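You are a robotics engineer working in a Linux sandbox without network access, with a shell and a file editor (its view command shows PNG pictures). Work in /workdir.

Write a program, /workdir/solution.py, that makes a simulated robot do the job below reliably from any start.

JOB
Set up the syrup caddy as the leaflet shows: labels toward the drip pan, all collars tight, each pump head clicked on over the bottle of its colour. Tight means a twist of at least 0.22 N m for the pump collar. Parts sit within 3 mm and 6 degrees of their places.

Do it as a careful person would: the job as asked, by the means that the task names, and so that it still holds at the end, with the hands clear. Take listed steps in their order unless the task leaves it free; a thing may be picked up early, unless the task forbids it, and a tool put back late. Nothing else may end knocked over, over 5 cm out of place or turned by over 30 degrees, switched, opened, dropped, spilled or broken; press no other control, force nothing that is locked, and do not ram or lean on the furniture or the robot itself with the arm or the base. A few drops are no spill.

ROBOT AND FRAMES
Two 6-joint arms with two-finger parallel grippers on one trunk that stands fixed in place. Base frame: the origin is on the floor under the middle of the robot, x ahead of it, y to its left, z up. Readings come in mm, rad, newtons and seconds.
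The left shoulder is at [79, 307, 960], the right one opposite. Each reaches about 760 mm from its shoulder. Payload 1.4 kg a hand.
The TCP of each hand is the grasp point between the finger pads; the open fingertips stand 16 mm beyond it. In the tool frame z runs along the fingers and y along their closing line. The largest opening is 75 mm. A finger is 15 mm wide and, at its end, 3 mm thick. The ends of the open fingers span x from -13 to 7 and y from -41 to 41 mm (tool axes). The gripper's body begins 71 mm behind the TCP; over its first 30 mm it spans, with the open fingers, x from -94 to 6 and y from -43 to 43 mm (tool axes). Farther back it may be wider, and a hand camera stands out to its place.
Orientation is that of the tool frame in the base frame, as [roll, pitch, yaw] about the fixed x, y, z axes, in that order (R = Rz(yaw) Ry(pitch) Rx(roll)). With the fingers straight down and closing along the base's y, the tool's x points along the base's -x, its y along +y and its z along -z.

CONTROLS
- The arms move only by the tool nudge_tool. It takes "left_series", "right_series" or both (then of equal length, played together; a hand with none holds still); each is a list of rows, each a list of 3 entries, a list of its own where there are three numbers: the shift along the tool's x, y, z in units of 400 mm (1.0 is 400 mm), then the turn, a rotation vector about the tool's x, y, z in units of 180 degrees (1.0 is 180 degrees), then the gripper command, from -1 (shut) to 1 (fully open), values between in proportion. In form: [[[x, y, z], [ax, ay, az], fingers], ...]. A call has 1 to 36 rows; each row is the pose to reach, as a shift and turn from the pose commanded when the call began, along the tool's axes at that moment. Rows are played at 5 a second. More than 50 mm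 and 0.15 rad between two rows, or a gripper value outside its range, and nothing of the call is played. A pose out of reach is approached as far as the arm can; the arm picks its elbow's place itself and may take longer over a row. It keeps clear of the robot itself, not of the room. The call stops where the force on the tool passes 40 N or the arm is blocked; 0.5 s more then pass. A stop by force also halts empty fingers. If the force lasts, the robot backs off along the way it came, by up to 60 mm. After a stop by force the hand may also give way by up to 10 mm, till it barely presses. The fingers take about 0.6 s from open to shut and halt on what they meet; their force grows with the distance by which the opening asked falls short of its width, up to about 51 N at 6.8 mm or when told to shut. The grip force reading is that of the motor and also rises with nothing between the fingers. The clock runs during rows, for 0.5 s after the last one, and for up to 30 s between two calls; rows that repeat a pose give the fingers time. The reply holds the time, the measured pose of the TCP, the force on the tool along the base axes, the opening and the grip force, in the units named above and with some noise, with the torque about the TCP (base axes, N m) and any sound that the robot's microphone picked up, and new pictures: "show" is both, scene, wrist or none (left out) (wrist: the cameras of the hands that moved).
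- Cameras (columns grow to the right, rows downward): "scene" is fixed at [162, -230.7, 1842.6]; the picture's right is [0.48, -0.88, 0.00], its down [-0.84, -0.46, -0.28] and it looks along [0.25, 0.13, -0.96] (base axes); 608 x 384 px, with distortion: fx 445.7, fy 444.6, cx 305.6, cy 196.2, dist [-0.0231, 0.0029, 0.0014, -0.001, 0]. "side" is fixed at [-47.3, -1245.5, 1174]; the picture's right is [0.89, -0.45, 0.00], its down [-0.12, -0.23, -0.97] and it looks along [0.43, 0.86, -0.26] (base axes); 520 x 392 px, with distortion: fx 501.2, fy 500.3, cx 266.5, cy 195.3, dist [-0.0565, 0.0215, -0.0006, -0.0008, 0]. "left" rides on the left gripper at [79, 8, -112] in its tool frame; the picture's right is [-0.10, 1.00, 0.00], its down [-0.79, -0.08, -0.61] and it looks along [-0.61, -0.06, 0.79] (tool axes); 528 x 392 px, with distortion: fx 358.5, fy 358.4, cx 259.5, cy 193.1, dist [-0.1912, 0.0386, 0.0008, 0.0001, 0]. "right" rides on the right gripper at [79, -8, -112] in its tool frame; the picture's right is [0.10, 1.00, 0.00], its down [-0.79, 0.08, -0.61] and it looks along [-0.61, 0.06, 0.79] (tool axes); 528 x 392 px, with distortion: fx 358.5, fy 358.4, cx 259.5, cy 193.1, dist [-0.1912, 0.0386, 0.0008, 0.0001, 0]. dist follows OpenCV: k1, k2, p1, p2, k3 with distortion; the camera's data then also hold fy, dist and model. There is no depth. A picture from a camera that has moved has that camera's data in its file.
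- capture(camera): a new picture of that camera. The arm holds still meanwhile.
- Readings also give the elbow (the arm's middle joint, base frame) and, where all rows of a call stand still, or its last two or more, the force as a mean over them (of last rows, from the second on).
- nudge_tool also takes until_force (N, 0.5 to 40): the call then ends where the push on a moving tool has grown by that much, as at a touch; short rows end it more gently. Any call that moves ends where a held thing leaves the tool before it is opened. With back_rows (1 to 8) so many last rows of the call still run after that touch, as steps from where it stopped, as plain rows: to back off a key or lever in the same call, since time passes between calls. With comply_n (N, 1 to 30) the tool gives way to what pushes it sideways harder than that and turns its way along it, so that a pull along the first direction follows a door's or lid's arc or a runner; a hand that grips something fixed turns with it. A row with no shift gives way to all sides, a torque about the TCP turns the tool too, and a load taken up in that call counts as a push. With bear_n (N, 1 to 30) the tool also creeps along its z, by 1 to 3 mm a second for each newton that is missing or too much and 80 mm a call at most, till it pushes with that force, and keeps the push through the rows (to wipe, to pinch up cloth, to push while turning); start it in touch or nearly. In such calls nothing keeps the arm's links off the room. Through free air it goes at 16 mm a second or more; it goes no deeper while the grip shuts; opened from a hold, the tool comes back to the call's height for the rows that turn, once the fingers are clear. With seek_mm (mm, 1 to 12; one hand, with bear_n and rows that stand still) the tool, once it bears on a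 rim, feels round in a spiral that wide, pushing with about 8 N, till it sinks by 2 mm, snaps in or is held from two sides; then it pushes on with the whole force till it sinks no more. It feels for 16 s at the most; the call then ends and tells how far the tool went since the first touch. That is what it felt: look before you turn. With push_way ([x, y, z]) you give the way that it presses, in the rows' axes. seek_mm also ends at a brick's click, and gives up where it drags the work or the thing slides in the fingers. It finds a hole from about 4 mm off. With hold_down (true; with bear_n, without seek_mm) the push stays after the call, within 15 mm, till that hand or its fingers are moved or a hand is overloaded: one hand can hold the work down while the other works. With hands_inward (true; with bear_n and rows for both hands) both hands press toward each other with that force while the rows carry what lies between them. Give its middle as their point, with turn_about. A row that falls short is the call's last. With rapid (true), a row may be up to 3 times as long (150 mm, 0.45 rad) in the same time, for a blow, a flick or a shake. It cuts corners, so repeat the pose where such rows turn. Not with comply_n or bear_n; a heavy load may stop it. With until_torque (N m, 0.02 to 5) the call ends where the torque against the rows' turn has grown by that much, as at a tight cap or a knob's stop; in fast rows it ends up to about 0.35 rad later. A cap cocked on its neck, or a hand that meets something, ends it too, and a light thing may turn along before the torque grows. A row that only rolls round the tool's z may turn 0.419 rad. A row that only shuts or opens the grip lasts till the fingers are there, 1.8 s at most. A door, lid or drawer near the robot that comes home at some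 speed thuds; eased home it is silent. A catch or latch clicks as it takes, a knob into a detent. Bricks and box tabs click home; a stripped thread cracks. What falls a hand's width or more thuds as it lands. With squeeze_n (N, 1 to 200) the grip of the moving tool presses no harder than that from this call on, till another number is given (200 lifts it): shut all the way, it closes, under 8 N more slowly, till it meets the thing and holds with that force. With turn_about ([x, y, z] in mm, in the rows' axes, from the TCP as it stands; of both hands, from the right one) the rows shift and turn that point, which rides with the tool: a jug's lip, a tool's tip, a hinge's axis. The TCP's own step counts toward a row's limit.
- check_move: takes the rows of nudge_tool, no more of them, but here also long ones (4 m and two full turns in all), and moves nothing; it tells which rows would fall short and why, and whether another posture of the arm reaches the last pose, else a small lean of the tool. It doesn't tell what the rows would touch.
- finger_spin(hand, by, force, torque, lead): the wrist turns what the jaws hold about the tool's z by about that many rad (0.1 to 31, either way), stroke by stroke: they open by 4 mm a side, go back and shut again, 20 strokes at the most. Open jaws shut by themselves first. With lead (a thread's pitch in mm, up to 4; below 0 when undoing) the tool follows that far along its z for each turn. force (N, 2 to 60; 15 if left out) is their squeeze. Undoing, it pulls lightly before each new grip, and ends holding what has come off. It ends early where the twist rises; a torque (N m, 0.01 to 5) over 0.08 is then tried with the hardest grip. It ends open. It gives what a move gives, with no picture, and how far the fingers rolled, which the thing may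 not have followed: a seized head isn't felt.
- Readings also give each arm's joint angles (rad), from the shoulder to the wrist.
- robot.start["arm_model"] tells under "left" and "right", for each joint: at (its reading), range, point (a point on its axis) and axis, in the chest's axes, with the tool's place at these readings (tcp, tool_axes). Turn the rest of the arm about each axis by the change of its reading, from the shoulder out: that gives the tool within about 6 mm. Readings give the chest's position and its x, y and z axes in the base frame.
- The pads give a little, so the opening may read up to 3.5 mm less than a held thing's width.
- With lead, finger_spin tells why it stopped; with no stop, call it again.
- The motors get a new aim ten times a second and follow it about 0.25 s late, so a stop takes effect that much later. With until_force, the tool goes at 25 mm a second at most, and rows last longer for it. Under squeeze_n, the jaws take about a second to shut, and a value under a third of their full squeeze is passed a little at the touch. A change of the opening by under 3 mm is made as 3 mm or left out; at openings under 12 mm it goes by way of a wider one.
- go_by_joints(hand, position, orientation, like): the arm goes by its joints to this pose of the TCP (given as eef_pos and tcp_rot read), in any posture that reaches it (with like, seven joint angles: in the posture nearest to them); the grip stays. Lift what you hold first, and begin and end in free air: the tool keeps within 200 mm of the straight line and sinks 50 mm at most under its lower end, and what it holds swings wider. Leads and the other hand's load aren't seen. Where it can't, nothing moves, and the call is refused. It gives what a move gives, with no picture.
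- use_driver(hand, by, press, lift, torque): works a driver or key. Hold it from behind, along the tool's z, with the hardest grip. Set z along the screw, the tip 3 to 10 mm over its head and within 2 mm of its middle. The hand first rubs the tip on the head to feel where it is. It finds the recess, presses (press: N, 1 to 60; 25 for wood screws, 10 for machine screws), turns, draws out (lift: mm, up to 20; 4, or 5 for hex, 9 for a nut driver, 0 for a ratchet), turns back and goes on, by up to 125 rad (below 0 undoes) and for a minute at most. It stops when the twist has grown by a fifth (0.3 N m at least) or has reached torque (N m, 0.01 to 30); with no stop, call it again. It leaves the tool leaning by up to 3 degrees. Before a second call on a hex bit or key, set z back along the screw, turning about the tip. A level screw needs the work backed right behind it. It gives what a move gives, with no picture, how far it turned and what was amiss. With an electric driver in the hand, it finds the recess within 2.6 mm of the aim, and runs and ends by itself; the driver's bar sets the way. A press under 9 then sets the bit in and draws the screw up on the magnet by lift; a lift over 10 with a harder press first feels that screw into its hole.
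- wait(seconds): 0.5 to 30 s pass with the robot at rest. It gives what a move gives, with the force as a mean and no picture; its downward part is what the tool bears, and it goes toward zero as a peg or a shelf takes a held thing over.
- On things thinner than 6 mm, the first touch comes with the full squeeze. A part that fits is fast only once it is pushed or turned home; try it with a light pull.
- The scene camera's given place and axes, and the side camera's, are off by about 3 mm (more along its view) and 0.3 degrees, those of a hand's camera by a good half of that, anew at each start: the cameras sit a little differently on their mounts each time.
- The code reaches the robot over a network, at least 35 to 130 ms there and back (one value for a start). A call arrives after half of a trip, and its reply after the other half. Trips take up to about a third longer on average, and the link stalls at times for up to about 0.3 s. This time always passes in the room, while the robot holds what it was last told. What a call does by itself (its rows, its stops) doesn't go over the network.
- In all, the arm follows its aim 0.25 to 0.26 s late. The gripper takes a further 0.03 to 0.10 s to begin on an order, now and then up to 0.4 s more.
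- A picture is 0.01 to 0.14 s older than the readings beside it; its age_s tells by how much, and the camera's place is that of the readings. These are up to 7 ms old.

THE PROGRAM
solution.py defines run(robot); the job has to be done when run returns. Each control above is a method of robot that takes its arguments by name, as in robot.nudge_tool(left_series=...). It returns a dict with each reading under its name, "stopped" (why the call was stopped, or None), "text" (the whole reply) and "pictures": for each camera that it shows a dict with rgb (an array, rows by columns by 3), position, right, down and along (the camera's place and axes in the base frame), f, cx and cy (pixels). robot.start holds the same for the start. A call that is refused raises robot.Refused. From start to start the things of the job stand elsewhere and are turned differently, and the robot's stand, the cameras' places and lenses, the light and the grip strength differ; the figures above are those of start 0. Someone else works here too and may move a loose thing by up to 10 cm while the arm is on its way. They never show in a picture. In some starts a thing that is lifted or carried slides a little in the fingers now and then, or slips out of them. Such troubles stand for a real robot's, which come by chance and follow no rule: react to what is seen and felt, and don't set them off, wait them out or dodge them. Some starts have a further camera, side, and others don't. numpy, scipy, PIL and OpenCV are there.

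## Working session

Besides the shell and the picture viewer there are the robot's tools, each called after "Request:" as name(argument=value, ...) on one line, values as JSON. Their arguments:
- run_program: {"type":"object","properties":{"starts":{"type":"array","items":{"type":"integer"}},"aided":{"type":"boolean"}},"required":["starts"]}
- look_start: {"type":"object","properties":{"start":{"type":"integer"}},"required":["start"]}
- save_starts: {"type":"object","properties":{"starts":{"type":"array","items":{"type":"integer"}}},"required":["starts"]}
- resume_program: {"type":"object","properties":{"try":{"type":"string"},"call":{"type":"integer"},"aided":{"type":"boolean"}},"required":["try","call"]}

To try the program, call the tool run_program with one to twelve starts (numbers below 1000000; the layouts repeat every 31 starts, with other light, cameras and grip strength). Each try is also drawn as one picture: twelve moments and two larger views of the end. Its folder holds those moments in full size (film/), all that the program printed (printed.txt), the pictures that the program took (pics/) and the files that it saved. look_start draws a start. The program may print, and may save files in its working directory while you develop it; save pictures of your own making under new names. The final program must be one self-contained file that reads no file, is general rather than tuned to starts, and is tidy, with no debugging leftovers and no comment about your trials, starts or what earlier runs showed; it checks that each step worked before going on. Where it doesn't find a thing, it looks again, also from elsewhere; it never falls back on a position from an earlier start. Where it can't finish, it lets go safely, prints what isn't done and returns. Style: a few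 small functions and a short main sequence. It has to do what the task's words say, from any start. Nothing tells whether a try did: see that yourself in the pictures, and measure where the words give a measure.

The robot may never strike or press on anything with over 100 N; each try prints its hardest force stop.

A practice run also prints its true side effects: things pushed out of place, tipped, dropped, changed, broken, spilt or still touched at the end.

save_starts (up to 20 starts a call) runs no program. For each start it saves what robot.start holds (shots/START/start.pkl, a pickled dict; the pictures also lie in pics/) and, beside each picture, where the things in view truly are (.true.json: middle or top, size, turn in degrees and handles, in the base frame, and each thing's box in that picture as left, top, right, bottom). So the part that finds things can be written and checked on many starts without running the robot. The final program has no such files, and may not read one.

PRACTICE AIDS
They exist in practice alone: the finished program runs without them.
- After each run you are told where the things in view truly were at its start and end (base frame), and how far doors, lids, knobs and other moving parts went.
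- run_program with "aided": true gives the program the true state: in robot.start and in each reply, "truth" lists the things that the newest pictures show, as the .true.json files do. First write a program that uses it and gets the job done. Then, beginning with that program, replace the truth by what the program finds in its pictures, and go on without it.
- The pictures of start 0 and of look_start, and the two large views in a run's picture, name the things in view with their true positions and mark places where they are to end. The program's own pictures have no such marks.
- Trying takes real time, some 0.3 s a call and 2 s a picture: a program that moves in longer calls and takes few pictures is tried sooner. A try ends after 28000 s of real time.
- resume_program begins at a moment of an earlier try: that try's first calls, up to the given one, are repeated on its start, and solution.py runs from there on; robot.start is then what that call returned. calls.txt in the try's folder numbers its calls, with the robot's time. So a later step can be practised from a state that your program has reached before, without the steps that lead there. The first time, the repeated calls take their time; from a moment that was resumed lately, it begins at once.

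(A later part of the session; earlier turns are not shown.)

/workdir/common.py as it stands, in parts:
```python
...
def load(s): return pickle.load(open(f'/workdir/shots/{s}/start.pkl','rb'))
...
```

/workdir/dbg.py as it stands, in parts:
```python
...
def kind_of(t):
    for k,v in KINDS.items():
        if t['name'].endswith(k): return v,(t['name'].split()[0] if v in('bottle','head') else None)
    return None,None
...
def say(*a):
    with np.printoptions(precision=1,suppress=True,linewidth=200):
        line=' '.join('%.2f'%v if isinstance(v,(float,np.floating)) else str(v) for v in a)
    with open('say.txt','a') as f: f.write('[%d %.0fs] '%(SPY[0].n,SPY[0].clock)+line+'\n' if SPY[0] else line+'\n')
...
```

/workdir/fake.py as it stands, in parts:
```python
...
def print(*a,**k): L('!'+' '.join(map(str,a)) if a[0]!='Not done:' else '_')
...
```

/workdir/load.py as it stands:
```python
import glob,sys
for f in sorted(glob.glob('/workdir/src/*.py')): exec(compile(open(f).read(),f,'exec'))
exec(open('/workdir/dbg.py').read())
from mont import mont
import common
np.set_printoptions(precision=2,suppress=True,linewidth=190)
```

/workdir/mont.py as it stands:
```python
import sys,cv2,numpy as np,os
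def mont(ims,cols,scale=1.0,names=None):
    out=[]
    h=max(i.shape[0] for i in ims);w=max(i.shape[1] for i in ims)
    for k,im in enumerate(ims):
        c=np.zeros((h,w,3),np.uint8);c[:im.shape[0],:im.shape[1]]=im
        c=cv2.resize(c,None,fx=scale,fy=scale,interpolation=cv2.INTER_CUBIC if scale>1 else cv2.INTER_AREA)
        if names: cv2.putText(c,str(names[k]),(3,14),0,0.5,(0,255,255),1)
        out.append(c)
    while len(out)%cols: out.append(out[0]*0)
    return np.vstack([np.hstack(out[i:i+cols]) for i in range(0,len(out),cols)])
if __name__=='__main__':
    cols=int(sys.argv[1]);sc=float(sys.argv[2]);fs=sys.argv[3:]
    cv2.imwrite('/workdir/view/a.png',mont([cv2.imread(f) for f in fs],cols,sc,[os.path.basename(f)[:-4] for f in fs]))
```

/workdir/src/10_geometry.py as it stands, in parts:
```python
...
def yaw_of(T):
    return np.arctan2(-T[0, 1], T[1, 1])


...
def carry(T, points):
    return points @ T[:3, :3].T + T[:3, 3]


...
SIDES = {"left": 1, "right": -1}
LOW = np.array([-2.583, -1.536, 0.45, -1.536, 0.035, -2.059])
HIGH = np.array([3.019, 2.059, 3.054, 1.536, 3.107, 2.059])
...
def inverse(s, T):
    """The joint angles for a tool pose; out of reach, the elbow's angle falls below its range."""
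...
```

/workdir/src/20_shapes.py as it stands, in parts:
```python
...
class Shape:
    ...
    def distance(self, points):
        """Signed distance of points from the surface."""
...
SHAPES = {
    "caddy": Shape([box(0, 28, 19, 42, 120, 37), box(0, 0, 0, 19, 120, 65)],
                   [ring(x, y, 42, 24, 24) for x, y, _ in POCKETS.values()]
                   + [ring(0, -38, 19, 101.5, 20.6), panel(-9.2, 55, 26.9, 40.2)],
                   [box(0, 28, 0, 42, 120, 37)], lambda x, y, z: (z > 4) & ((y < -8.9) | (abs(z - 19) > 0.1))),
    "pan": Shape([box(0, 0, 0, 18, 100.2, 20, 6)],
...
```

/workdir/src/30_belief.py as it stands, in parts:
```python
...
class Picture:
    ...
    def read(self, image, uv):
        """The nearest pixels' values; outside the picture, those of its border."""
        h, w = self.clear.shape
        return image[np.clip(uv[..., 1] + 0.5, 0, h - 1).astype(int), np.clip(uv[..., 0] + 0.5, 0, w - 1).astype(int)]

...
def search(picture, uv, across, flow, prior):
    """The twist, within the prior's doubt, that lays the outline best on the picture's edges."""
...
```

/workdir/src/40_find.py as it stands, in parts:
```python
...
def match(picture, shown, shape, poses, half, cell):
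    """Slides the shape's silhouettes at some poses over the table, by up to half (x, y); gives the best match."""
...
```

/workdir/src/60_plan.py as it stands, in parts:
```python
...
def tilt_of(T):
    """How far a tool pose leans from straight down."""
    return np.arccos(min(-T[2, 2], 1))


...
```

```bash
cd /workdir && grep -vE "^\[[0-9]+ [0-9]+s\]    f|   h " runs/021_start91/say.txt | awk '/bounds/{p=1} p' | cut -c1-170 | sed -n 80,140p; cat show.py; python3 show.py 021_start91 70 72 82
```

```text
[158 244s] drag [-30.  80.]
[161 250s]   look caddy q=0.26 true[555 -88 761] z740 yaw102 tilt0 e-t[-62.6  -6.8   0. ] dyaw -0.9 | caddy 0.26
[163 252s]   look caddy q=0.36 true[555 -88 761] z740 yaw102 tilt0 e-t[-65.   -7.7  -0.1] dyaw -0.5 | caddy 0.36
[166 256s]   reached miss [-0.2 -0.1 -0. ]
[168 259s]    tw tip[455.1 -62.9 768.2] lag[1.3 1.2 0.8] F[0.4, 0.9, -0.7] M[-0.01, 0.04, 0.0] w0.0
[169 260s]    tw tip[455.  -62.9 768.2] lag[1.4 1.5 1.6] F[0.4, 0.3, 0.7] M[-0.04, 0.0, 0.01] w0.0
[172 263s]   look caddy q=0.28 true[555 -88 761] z740 yaw102 tilt0 e-t[-64.6  -7.5   0. ] dyaw -0.3 | caddy 0.28
[175 267s]   look caddy q=0.16 true[555 -88 761] z740 yaw102 tilt0 e-t[-64.6  -7.5   0. ] dyaw -0.3 | caddy 0.16
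[175 267s]   dragged, off [-28.   80.7] over 225.00
[175 267s] XX there is no way to reach the pan or its place
[175 267s] drag [-30.  80.]
[178 272s]   look caddy q=0.26 true[555 -88 761] z740 yaw102 tilt0 e-t[-64.6  -7.5   0. ] dyaw -0.3 | caddy 0.26
[180 274s]   look caddy q=0.32 true[555 -88 761] z740 yaw102 tilt0 e-t[-64.1  -7.6  -0.1] dyaw -0.6 | caddy 0.32
[181 277s]   reached miss [ 0.3  0.2 -0.3]
[183 279s]    tw tip[456.2 -63.5 768.3] lag[1.8 1.2 1.4] F[0.9, 1.5, -0.9] M[0.01, -0.03, -0.02] w0.0
[184 280s]    tw tip[456.3 -63.4 768.4] lag[2.2 0.5 1.9] F[-0.3, -0.2, -0.3] M[0.01, 0.03, 0.01] w0.0
[187 283s]   look caddy q=0.30 true[555 -88 761] z740 yaw102 tilt0 e-t[-63.6  -8.1   0. ] dyaw -0.5 | caddy 0.30
[190 287s]   look caddy q=0.18 true[555 -88 761] z740 yaw102 tilt0 e-t[-63.6  -8.1   0. ] dyaw -0.5 | caddy 0.18
[190 287s]   dragged, off [-31.   80.7] over 225.00
[190 287s] drag [-30.  80.]
[193 292s]   look caddy q=0.25 true[555 -88 761] z740 yaw102 tilt0 e-t[-63.6  -8.1   0. ] dyaw -0.5 | caddy 0.25
[195 294s]   look caddy q=0.33 true[555 -88 761] z740 yaw102 tilt0 e-t[-66.   -9.6   0.1] dyaw -0.5 | caddy 0.33
[196 296s]   reached miss [-0.5 -0.1 -1. ]
[198 299s]    tw tip[456.  -64.1 769.7] lag[1.8 0.6 0.8] F[0.6, 0.3, -0.4] M[0.0, 0.04, 0.0] w0.0
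[199 300s]    tw tip[456.  -64.1 769.7] lag[1.7 0.9 1.3] F[0.5, 0.7, -1.1] M[0.0, 0.02, -0.02] w0.0
[202 303s]   look caddy q=0.29 true[555 -88 761] z740 yaw102 tilt0 e-t[-63.7  -8.6   0. ] dyaw -0.2 | caddy 0.29
[205 307s]   look caddy q=0.17 true[555 -88 761] z740 yaw102 tilt0 e-t[-63.7  -8.6   0. ] dyaw -0.2 | caddy 0.17
[205 307s]   dragged, off [-29.9  80.5] over 225.00
[205 307s] drag [-30.  80.]
[208 312s]   look caddy q=0.28 true[555 -88 761] z740 yaw102 tilt0 e-t[-63.7  -8.6   0. ] dyaw -0.2 | caddy 0.28
[210 314s]   look caddy q=0.32 true[555 -88 761] z740 yaw102 tilt0 e-t[-63.9  -8.5  -0.1] dyaw -0.6 | caddy 0.32
[211 316s]   reached miss [ 0.6  0.7 -0.1]
[213 319s]    tw tip[455.7 -63.8 767.1] lag[1.5 1.3 1.3] F[0.7, 0.4, 0.0] M[-0.01, -0.02, 0.02] w0.0
[214 320s]    tw tip[455.6 -63.9 767.1] lag[1.5 1.5 1.7] F[0.6, 0.0, -0.1] M[-0.07, 0.02, -0.01] w0.0
[217 323s]   look caddy q=0.29 true[555 -88 761] z740 yaw102 tilt0 e-t[-64.   -8.4   0. ] dyaw -0.4 | caddy 0.29
[220 326s]   look caddy q=0.16 true[555 -88 761] z740 yaw102 tilt0 e-t[-64.   -8.4   0. ] dyaw -0.4 | caddy 0.16
[220 326s]   dragged, off [-29.6  79.8] over 225.00
[220 326s] drag [-30.  80.]
[223 332s]   look caddy q=0.26 true[555 -88 761] z740 yaw102 tilt0 e-t[-64.   -8.4   0. ] dyaw -0.4 | caddy 0.26
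[225 334s]   look caddy q=0.32 true[555 -88 761] z740 yaw102 tilt0 e-t[-66.6 -10.4   0.1] dyaw -0.5 | caddy 0.32
[226 336s]   reached miss [-0.3 -0.6 -0.8]
[228 338s]    tw tip[453.6 -65.3 768.8] lag[1.6 0.3 1.2] F[0.1, -0.6, -0.1] M[-0.02, 0.0, 0.0] w0.0
[229 340s]    tw tip[453.5 -65.3 768.8] lag[1.5 0.5 1.5] F[-0.3, 0.3, -0.5] M[-0.02, 0.01, -0.02] w0.0
[232 343s]   look caddy q=0.28 true[555 -88 761] z740 yaw102 tilt0 e-t[-66.2  -9.9   0. ] dyaw -0.5 | caddy 0.28
[235 346s]   look caddy q=0.17 true[555 -88 761] z740 yaw102 tilt0 e-t[-66.2  -9.9   0. ] dyaw -0.5 | caddy 0.17
[235 346s]   dragged, off [-27.8  81.5] over 225.00
[235 346s] drag [-30.  80.]
[238 352s]   look caddy q=0.25 true[555 -88 761] z740 yaw102 tilt0 e-t[-66.2  -9.9   0. ] dyaw -0.5 | caddy 0.25
[238 352s] XX the caddy does not show where it was
[240 356s]   find caddy [(1.48, 550, -85), (1.15, 555, -85)] was None None
[240 356s] drag [-90.  80.]
[242 363s]   look caddy q=0.81 true[555 -88 761] z740 yaw102 tilt0 e-t[-5.   3.1 -0. ] dyaw -0.3 | caddy 0.81
[244 366s]   look caddy q=0.77 true[555 -88 761] z740 yaw102 tilt0 e-t[-5.   3.2  0. ] dyaw -0.4 | caddy 0.77
[247 370s]   reached miss [ 0.1  0.3 -0.4]
[254 384s]    tw tip[423.   23.1 766.6] lag[-0.9  3.9  1.7] F[-0.5, -1.0, -1.1] M[0.02, -0.13, -0.06] w30.2
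[255 385s]    tw tip[423.3  23.  766.4] lag[-0.4  0.6  0.6] F[-0.9, -1.1, -0.3] M[0.12, -0.13, 0.03] w30.2
[258 388s]   look caddy q=0.81 true[466 -17 761] z740 yaw99 tilt0 e-t[-5.9  3.4 -0. ] dyaw 0.5 | caddy 0.81
[261 392s]   look caddy q=0.86 true[466 -17 761] z740 yaw99 tilt0 e-t[-5.9  3.5  0. ] dyaw 0.5 | caddy 0.86
[261 392s]   dragged, off [0.  8.3] over 0.00
[261 392s] pick pan left tilt 25 cost 3.99 to [498.  -7. 752.]
[265 403s]   look pan q=0.88 true[ 362 -155  749] z740 yaw-90 tilt0 e-t[-5.2  2.4 -0.3] dyaw 0.4 | caddy 0.88
"""show.py run_start n n n ... : overlays redrawn large (post belief)"""
exec(open('/workdir/t32.py').read().split("class C")[0])
def redraw(f,k=2,crop=None):
    d=pickle.load(open(f,'rb'));B,pic=picture_of(d);S=d['post']
    im=cv2.resize(np.ascontiguousarray(pic.data['rgb'][...,::-1]),None,fx=k,fy=k,interpolation=cv2.INTER_CUBIC)
    im=(255*(im/255.)**.8).astype(np.uint8)
    back=inv(S['cam']);al=[(SHAPES[t[0]],back@t[2]) for t in S['things']]
    for i,t in enumerate(S['things']):
        uv=pic.trace(*al[i],al[:i]+al[i+1:],5)[0]
        for u,v in uv: cv2.circle(im,(int((u+.5)*k),int((v+.5)*k)),1,(0,255,0),-1)
        if len(uv) and t[4] is not None: cv2.putText(im,'%.2f'%t[4],tuple(int(a) for a in uv.mean(0)*k),0,.5,(0,255,255),1)
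    cv2.putText(im,f[5:-4],(5,len(im)-8),0,.5,(255,255,255),1)
    return im[:int(320*k)] if S['side'] and 0 else im
if __name__=='__main__':
    ims=[];run_=None
    for a in sys.argv[1:]:
        if '_' in a: run_=a
        else: ims.append(cv2.resize(redraw('runs/%s/o/%04d.pkl'%(run_,int(a))),(880,653),interpolation=cv2.INTER_AREA))
    if len(ims)%2: ims.append(ims[0]*0)
    cv2.imwrite('view/a.png',np.vstack([np.hstack(ims[i:i+2]) for i in range(0,len(ims),2)]))
```

View /workdir/view/a.png

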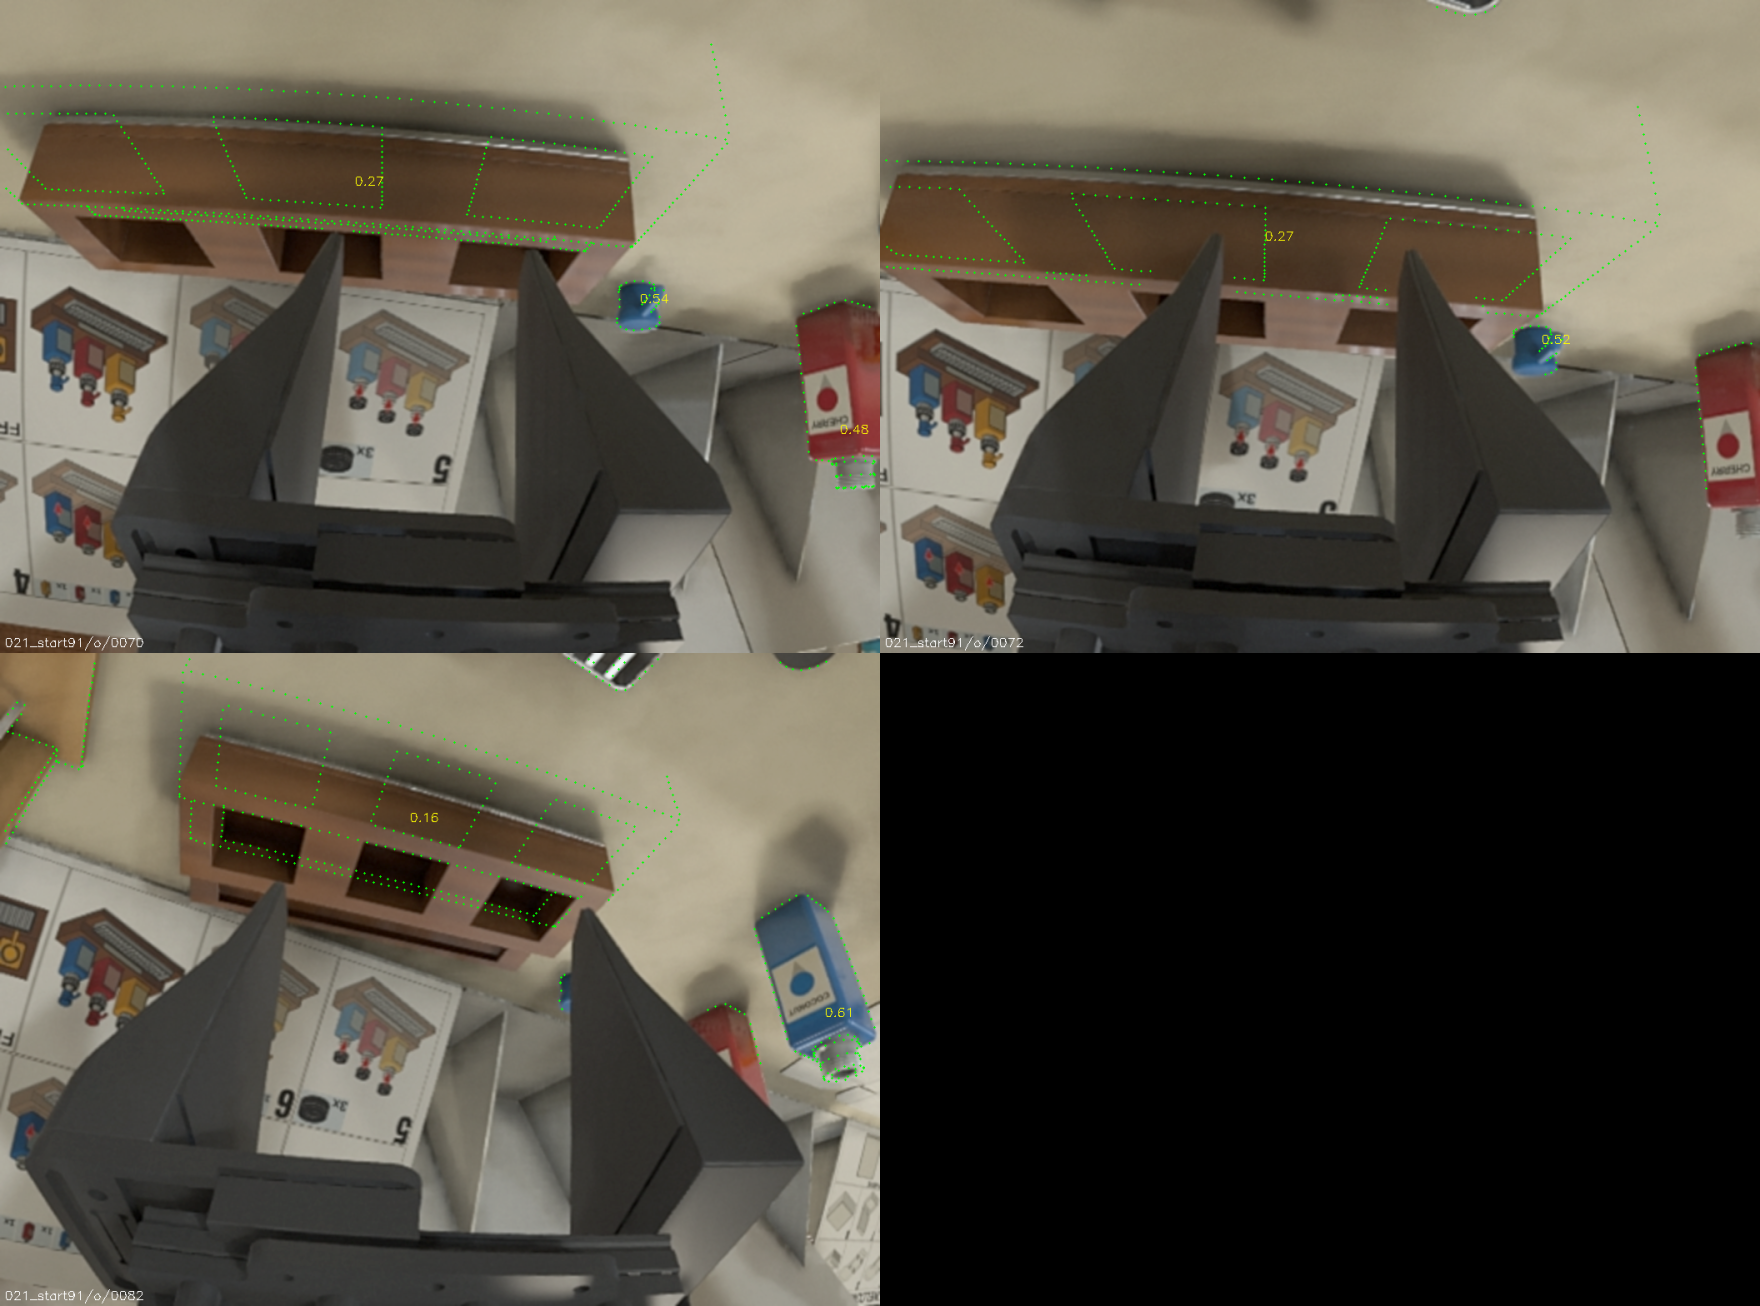

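```bash
cd /workdir && cat > t53.py <<'E'
exec(open('/workdir/load.py').read())
import collections,re
good=collections.defaultdict(list);bad=collections.defaultdict(list)
for f in sorted(glob.glob('runs/%s_start*/o/*.pkl'%sys.argv[1])):
    d=pickle.load(open(f,'rb'));S=d['post'];errs=[]
    for k,col,T,held,q,_ in S['things']:
        c=[x for x in d['truth'] if kind_of(x)==(k,col) and 'size' in x]
        if not c or q is None: continue
        m=carry(T,np.array([0,-14.5*(k=='head'),{'pump':67}.get(k,SHAPES[k].middle[2])]));x=min(c,key=lambda x:norm(x['centre']-m))
        errs.append((k,held,q,m-x['centre'],T[2,3]))
    if not errs: continue
    for k,held,q,e,z in errs:
        key=k+(' held' if held else ' up' if z>745 else '')+(' scene' if S['side'] is None else '')
        (good if norm(e)<19 else bad)[key].append((q,f[5:-4]))
for k in sorted(good):
    v=sorted(good[k]);print(k,len(v),np.percentile([a[0] for a in v],[0,.5,2,10,50]).round(2),[(round(float(a[0]),2),a[1][9:]) for a in v[:3]],'| bad',len(bad[k]),np.sort([a[0] for a in bad[k]])[::-1][:8].round(2))
E
python3 t53.py 021
python3 - <<'E'
import re,glob,collections,numpy as np
v=collections.defaultdict(list)
for f in glob.glob('/workdir/runs/0[12][19]_start*/say.txt'):
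    for l in open(f):
        m=re.search(r'look (?:\w+ )?(\w+) q=([-\d.]+) .*e-t\[([^\]]*)\]',l)
        if m and m.group(2)!='-' and np.linalg.norm(np.array(m.group(3).split(),float))<19: v[m.group(1)].append((float(m.group(2)),f[14:26],l[:6]))
for k in v: print(k,len(v[k]),np.percentile([a[0] for a in v[k]],[0,.5,2,10,50]).round(2),sorted(v[k])[:4])
E
```

```text
bottle 416 [0.3  0.41 0.48 0.57 0.68] [(0.3, '73/o/0124'), (0.4, '91/o/0293'), (0.41, '84/o/0010')] | bad 0 []
bottle held 53 [0.47 0.48 0.5  0.52 0.57] [(0.47, '76/o/0186'), (0.5, '78/o/0125'), (0.51, '79/o/0101')] | bad 0 []
bottle scene 37 [0.54 0.55 0.58 0.62 0.72] [(0.54, '73/o/0003'), (0.6, '91/o/0003'), (0.61, '79/o/0003')] | bad 0 []
bottle up 873 [0.29 0.37 0.48 0.57 0.67] [(0.29, '88/o/0274'), (0.35, '88/o/0274'), (0.35, '84/o/0164')] | bad 0 []
bottle up scene 1 [0.61 0.61 0.61 0.61 0.61] [(0.61, '83/o/0627')] | bad 0 []
caddy 695 [0.3  0.35 0.45 0.56 0.7 ] [(0.3, '79/o/0263'), (0.3, '91/o/0717'), (0.31, '73/o/0341')] | bad 45 [0.36 0.34 0.33 0.33 0.32 0.32 0.32 0.32]
caddy scene 18 [0.62 0.62 0.63 0.67 0.73] [(0.62, '91/o/0240'), (0.65, '91/o/0003'), (0.67, '88/o/0047')] | bad 0 []
collar 673 [0.47 0.52 0.58 0.71 0.81] [(0.47, '73/o/0267'), (0.47, '84/o/0083'), (0.48, '83/o/0185')] | bad 0 []
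collar held 82 [0.6  0.6  0.61 0.66 0.78] [(0.6, '78/o/0291'), (0.61, '79/o/0330'), (0.61, '78/o/0318')] | bad 0 []
collar scene 39 [0.59 0.6  0.64 0.75 0.81] [(0.59, '76/o/0003'), (0.65, '69/o/0003'), (0.75, '91/o/0003')] | bad 0 []
collar up 543 [0.47 0.52 0.56 0.63 0.73] [(0.47, '76/o/0636'), (0.49, '91/o/0772'), (0.52, '78/o/0557')] | bad 0 []
collar up scene 2 [0.66 0.66 0.66 0.67 0.69] [(0.66, '83/o/0627'), (0.73, '83/o/0627')] | bad 0 []
head 1216 [0.08 0.37 0.5  0.61 0.77] [(0.08, '82/o/0386'), (0.16, '82/o/0378'), (0.26, '82/o/0495')] | bad 5 [0.22 0.2  0.18 0.16 0.01]
head held 65 [0.64 0.64 0.66 0.7  0.78] [(0.64, '91/o/0735'), (0.66, '91/o/0724'), (0.66, '78/o/0489')] | bad 0 []
head scene 40 [0.47 0.47 0.49 0.61 0.69] [(0.47, '76/o/0003'), (0.5, '83/o/0003'), (0.55, '91/o/0240')] | bad 4 [0.4  0.4  0.4  0.39]
head up 93 [0.62 0.66 0.71 0.74 0.79] [(0.62, '91/o/0812'), (0.7, '79/o/0569'), (0.71, '83/o/0605')] | bad 2 [0.12 0.01]
head up scene 1 [0.74 0.74 0.74 0.74 0.74] [(0.74, '83/o/0627')] | bad 0 []
pan 102 [0.66 0.69 0.71 0.75 0.81] [(0.66, '84/o/0005'), (0.71, '63/o/0074'), (0.71, '73/o/0005')] | bad 0 []
pan held 27 [0.68 0.68 0.69 0.71 0.74] [(0.68, '83/o/0022'), (0.7, '63/o/0176'), (0.71, '84/o/0023')] | bad 0 []
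pan scene 13 [0.4  0.4  0.41 0.43 0.56] [(0.4, '88/o/0003'), (0.43, '79/o/0003'), (0.43, '91/o/0003')] | bad 0 []
pan up 295 [0.09 0.2  0.34 0.61 0.82] [(0.09, '77/o/0094'), (0.19, '88/o/0429'), (0.21, '88/o/0431')] | bad 0 []
pan up scene 4 [0.88 0.88 0.88 0.88 0.88] [(0.88, '88/o/0047'), (0.88, '83/o/0636'), (0.89, '83/o/0632')] | bad 0 []
pump held 66 [0.4  0.42 0.47 0.52 0.61] [(0.4, '83/o/0248'), (0.46, '69/o/0239'), (0.49, '84/o/0178')] | bad 0 []
pump up 534 [0.11 0.21 0.32 0.39 0.5 ] [(0.11, '76/o/0159'), (0.19, '88/o/0231'), (0.2, '91/o/0291')] | bad 0 []
rack 277 [0.48 0.5  0.52 0.57 0.66] [(0.48, '79/o/0005'), (0.49, '88/o/0120'), (0.51, '69/o/0480')] | bad 0 []
rack scene 1 [0.47 0.47 0.47 0.47 0.47] [(0.47, '91/o/0003')] | bad 0 []
pan 175 [0.44 0.65 0.7  0.73 0.81] [(0.44, '021_start91/', '[295 4'), (0.68, '021_start83/', '[22 43'), (0.69, '019_start12/', '[15 32'), (0.7, '019_start6/s', '[19 36')]
collar 659 [0.53 0.56 0.6  0.66 0.77] [(0.53, '019_start12/', '[509 9'), (0.55, '019_start10/', '[468 9'), (0.55, '019_start9/s', '[465 9'), (0.56, '019_start9/s', '[424 8')]
caddy 136 [0.6  0.61 0.63 0.74 0.82] [(0.6, '019_start4/s', '[59 10'), (0.62, '019_start10/', '[66 12'), (0.62, '019_start13/', '[63 11'), (0.63, '019_start10/', '[62 11')]
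bottle 461 [0.31 0.39 0.47 0.52 0.68] [(0.31, '019_start5/s', '[187 3'), (0.38, '019_start2/s', '[122 2'), (0.39, '021_start78/', '[94 17'), (0.4, '019_start8/s', '[114 2')]
pump 345 [0.34 0.39 0.43 0.49 0.59] [(0.34, '021_start83/', '[292 4'), (0.37, '021_start82/', '[259 4'), (0.4, '021_start77/', '[237 3'), (0.4, '021_start83/', '[248 3')]
head 482 [0.6  0.61 0.65 0.7  0.78] [(0.6, '021_start83/', '[542 1'), (0.61, '019_start10/', '[491 9'), (0.61, '019_start6/s', '[488 9'), (0.61, '021_start69/', '[527 1')]
```

```bash
cd /workdir && sed -n 165,171p runs/021_start73/calls.txt | cut -c1-250; sed -n 448,457p runs/021_start88/calls.txt | cut -c1-250; cat > t54.py <<'E'
exec(open('/workdir/load.py').read())
for f in sys.argv[1:]:
    d=pickle.load(open('runs/%s.pkl'%f,'rb'));S=d['post'];s=SIDES[S['side']]
    print(f,S['side'],'true q',inverse(s,S['tool']),'tilt',np.degrees(tilt_of(S['tool'])),'yaw',np.degrees(yaw_of(S['tool'])))
print(LOW,HIGH)
E
python3 t54.py 021_start73/o/0160 021_start88/o/0447 021_start88/o/0483; grep "cal " runs/021_start73/say.txt runs/021_start88/say.txt | cut -c1-120; awk '/^\[48[3-9]|^\[49[0-4]/' runs/021_start88/say.txt | cut -c1-200; awk '/^\[45[0-7]/' runs/021_start88/say.txt | cut -c1-200
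```

```text
165 279.8 s nudge_tool
166 281.4 s nudge_tool
167 282.4 s nudge_tool
168 284.1 s nudge_tool
169 286.1 s nudge_tool
170 286.9 s go_by_joints
171 289.6 s nudge_tool
448 748.7 s nudge_tool
449 749.9 s nudge_tool
450 750.8 s nudge_tool
451 751.8 s nudge_tool
452 754.1 s nudge_tool
453 756.3 s nudge_tool
454 757.9 s nudge_tool
455 759.4 s nudge_tool
456 760.6 s nudge_tool
457 763.0 s nudge_tool
021_start73/o/0160 left true q [0.9  1.03 0.77 0.93 2.03 0.77] tilt 34.531253692500286 yaw -1.4932476260318048
021_start88/o/0447 left true q [0.72 0.74 1.07 0.82 1.59 0.03] tilt 29.34381549850207 yaw -39.721259015379594
021_start88/o/0483 left true q [0.73 0.74 1.07 0.81 1.59 0.03] tilt 30.14110481846972 yaw -39.77932193972394
[-2.58 -1.54  0.45 -1.54  0.04 -2.06] [3.02 2.06 3.05 1.54 3.11 2.06]
runs/021_start73/say.txt:[7 18s] cal left [  0.9   1.7   2.3 -72.1  -9.5  36. ] [0.5, 0.74, 0.69, 0.76, 0.68, 0.77, 0.78
runs/021_start73/say.txt:[12 28s] cal right [-7.5  7.5 -5.1 36.1  3.  18. ] [0.69, 0.85, 0.75, 0.82, 0.71, 0.78, 0.83, 0
runs/021_start88/say.txt:[7 18s] cal left [ -3.9  -2.3  -1.4 -13.1 -14.8  32.5] [0.73, 0.69, 0.7, 0.7, 0.82]
runs/021_start88/say.txt:[12 27s] cal right [  5.2  -2.2  -2.3 -19.   26.7  16.6] [0.74, 0.86, 0.83, 0.72, 0.9, 0.91, 0.
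[483 802s]   look collar q=0.81 true[461 -56 914] z906 yaw108 tilt0 e-t[2.8 0.4 0.5] | caddy None rel [-0.1 -1.  32.8  0.  -0.  -0.1]
[485 804s]   lined [-0.2  0.2 29.3 -0.   0.1 -0. ]
[486 806s]    h [ 0.   0.1 18.4 -0.  -0.1 -0. ]
[488 810s]    h [ 0.7 -0.9  0.1 -0.1 -0.3 -0.1]
[488 810s]   fitted [ 0.7 -0.9  0.1 -0.1 -0.3 -0.1] tip[465.6 -57.  878.4] lag[ -5.3   6.1 -16.3] F[-1.3, 1.4, 2.1] M[-0.06, 0.06, -0.01] w33.6
[492 814s]   look collar q=0.76 true[463 -56 882] z874 yaw108 tilt0 e-t[2.1 1.  0.8] | caddy None
[492 814s] == tighten_collar 0 real 1213 cpu 67
[492 814s] strokes left [ 15.  40. -90.]
[451 752s]   lined [ 0.1 -1.5 30.5  0.  -0.  -0.2]
[452 754s]    h [-2.8  0.5 16.1  0.   0.6  0.1]
[454 758s]    h [ 9.7  0.3 12.6 -0.1 -2.9  0.1]
[455 759s]    h [ 3.4  0.3  5.8  0.  -1.3  0. ]
[455 759s] XX the collar does not go all the way down
```

```bash
cd /workdir && cat > t55.py <<'E'
exec(open('/workdir/load.py').read())
import collections,re
v=collections.defaultdict(list)
for d_ in sorted(glob.glob('runs/021_start*')):
    for l in open(d_+'/say.txt'):
        m=re.match(r'\[(\d+) .*look .* rel ',l)
        if not m: continue
        S=pickle.load(open(d_+'/o/%04d.pkl'%int(m.group(1)),'rb'))['post']
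        held=[t[0] for t in S['things'] if t[3]][0];C=[t for t in S['things'] if t[0]=='caddy'][0]
        q=[t[4] for t in S['things'] if not t[3] and t[4] is not None and (t is C or t[2][2,3]>745 and SHAPES['caddy'].distance(np.r_[(inv(C[2])@t[2])[:2,3],5])<0)]
        v[held].append((round(float(max(q,default=9)),2),d_[9:],m.group(1)))
for k in v: print(k,len(v[k]),sorted(v[k])[:6],sum(a[0]==9 for a in v[k]))
E
python3 t55.py
```

```text
pan 12 [(0.68, 'start76', '57'), (0.73, 'start73', '42'), (0.74, 'start69', '23'), (0.74, 'start77', '40'), (0.76, 'start79', '23'), (0.76, 'start82', '46')] 0
bottle 33 [(0.66, 'start73', '199'), (0.67, 'start91', '370'), (0.69, 'start76', '227'), (0.7, 'start84', '146'), (0.71, 'start78', '148'), (0.71, 'start82', '186')] 0
pump 66 [(0.41, 'start77', '248'), (0.48, 'start77', '279'), (0.52, 'start76', '310'), (0.52, 'start78', '204'), (0.53, 'start76', '280'), (0.54, 'start84', '201')] 12
collar 68 [(0.62, 'start76', '341'), (0.65, 'start83', '303'), (0.66, 'start91', '479'), (0.67, 'start77', '323'), (0.67, 'start91', '487'), (0.68, 'start76', '346')] 0
head 37 [(0.71, 'start83', '605'), (0.72, 'start83', '595'), (0.77, 'start76', '623'), (0.77, 'start79', '544'), (0.77, 'start91', '724'), (0.78, 'start76', '664')] 0
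```

```bash
cd /workdir && grep -H -B3 "XX the arm fell short" runs/019_*/say.txt | cut -c1-260; grep -h "out of reach" runs/*/say.txt | cut -c1-260 | head -20
```

```text
runs/019_start2/say.txt-[137 225s]   look red bottle q=- true[ 447 -130  815] z752 yaw-85 tilt0 e-t[ 9.6  6.5 -0.4] dyaw 1.2 | caddy 0.55 [ 0.   0.  -1.6  3.7]
runs/019_start2/say.txt-[139 230s]   look red bottle q=0.48 true[ 447 -130  815] z752 yaw-85 tilt0 e-t[ 9.3  6.4 -0.4] dyaw 1.2 | caddy 0.51 [ 0.   0.  -1.6  3.8]
runs/019_start2/say.txt-[141 236s] !! nudge_tool None ['right hand out of reach, approached as far as the arm can: row 3 (row 3: joint 4 at its end (1 is at the shoulder); short by 31.0 mm and 0.017 rad)']
runs/019_start2/say.txt:[142 237s] XX the arm fell short
runs/019_start2/say.txt-[143 238s] !! nudge_tool None ['right hand out of reach, approached as far as the arm can: row 1 (row 1: joint 4 at its end (1 is at the shoulder); short by 13.0 mm and 0.0 rad)']
runs/019_start2/say.txt:[144 239s] XX the arm fell short
--
runs/019_start2/say.txt-[146 245s] front 1 [-0.8  0.  -0.8 -0.8] label yaw 109.08 blue bottle q=0.71 true[343 218 803] z740 yaw108 tilt0 e-t[5.5 6.3 0.4] dyaw 1.1
runs/019_start2/say.txt-[146 245s] pick blue bottle left tilt 15 cost 3.11 to [340. 152. 740.]
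runs/019_start2/say.txt-[147 252s] !! nudge_tool None ['right hand out of reach, approached as far as the arm can: row 22 (row 22: joint 4 at its end (1 is at the shoulder); short by 5.0 mm and 0.017 rad)']
runs/019_start2/say.txt:[148 252s] XX the arm fell short
[67 100s] !! nudge_tool None ["right hand out of reach, approached as far as the arm can: row 5 (row 5: the arm can't take that pose from this posture; short by 4.0 mm and 0.0 rad)"]
[67 98s] !! nudge_tool None ["right hand out of reach, approached as far as the arm can: row 6 (row 6: the arm can't take that pose from this posture; short by 6.0 mm and 0.0 rad)"]
[195 286s] !! nudge_tool None ["right hand out of reach, approached as far as the arm can: row 1 (row 1: the arm would meet the robot's body; short by 5.0 mm and 0.017 rad)"]
[141 236s] !! nudge_tool None ['right hand out of reach, approached as far as the arm can: row 3 (row 3: joint 4 at its end (1 is at the shoulder); short by 31.0 mm and 0.017 rad)']
[143 238s] !! nudge_tool None ['right hand out of reach, approached as far as the arm can: row 1 (row 1: joint 4 at its end (1 is at the shoulder); short by 13.0 mm and 0.0 rad)']
[147 252s] !! nudge_tool None ['right hand out of reach, approached as far as the arm can: row 22 (row 22: joint 4 at its end (1 is at the shoulder); short by 5.0 mm and 0.017 rad)']
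[168 284s] !! nudge_tool (None, ["left hand out of reach, approached as far as the arm can: row 1 (row 1: the arm can't take that pose from this posture; short by 0.0 mm and 0.052 rad)"])
```

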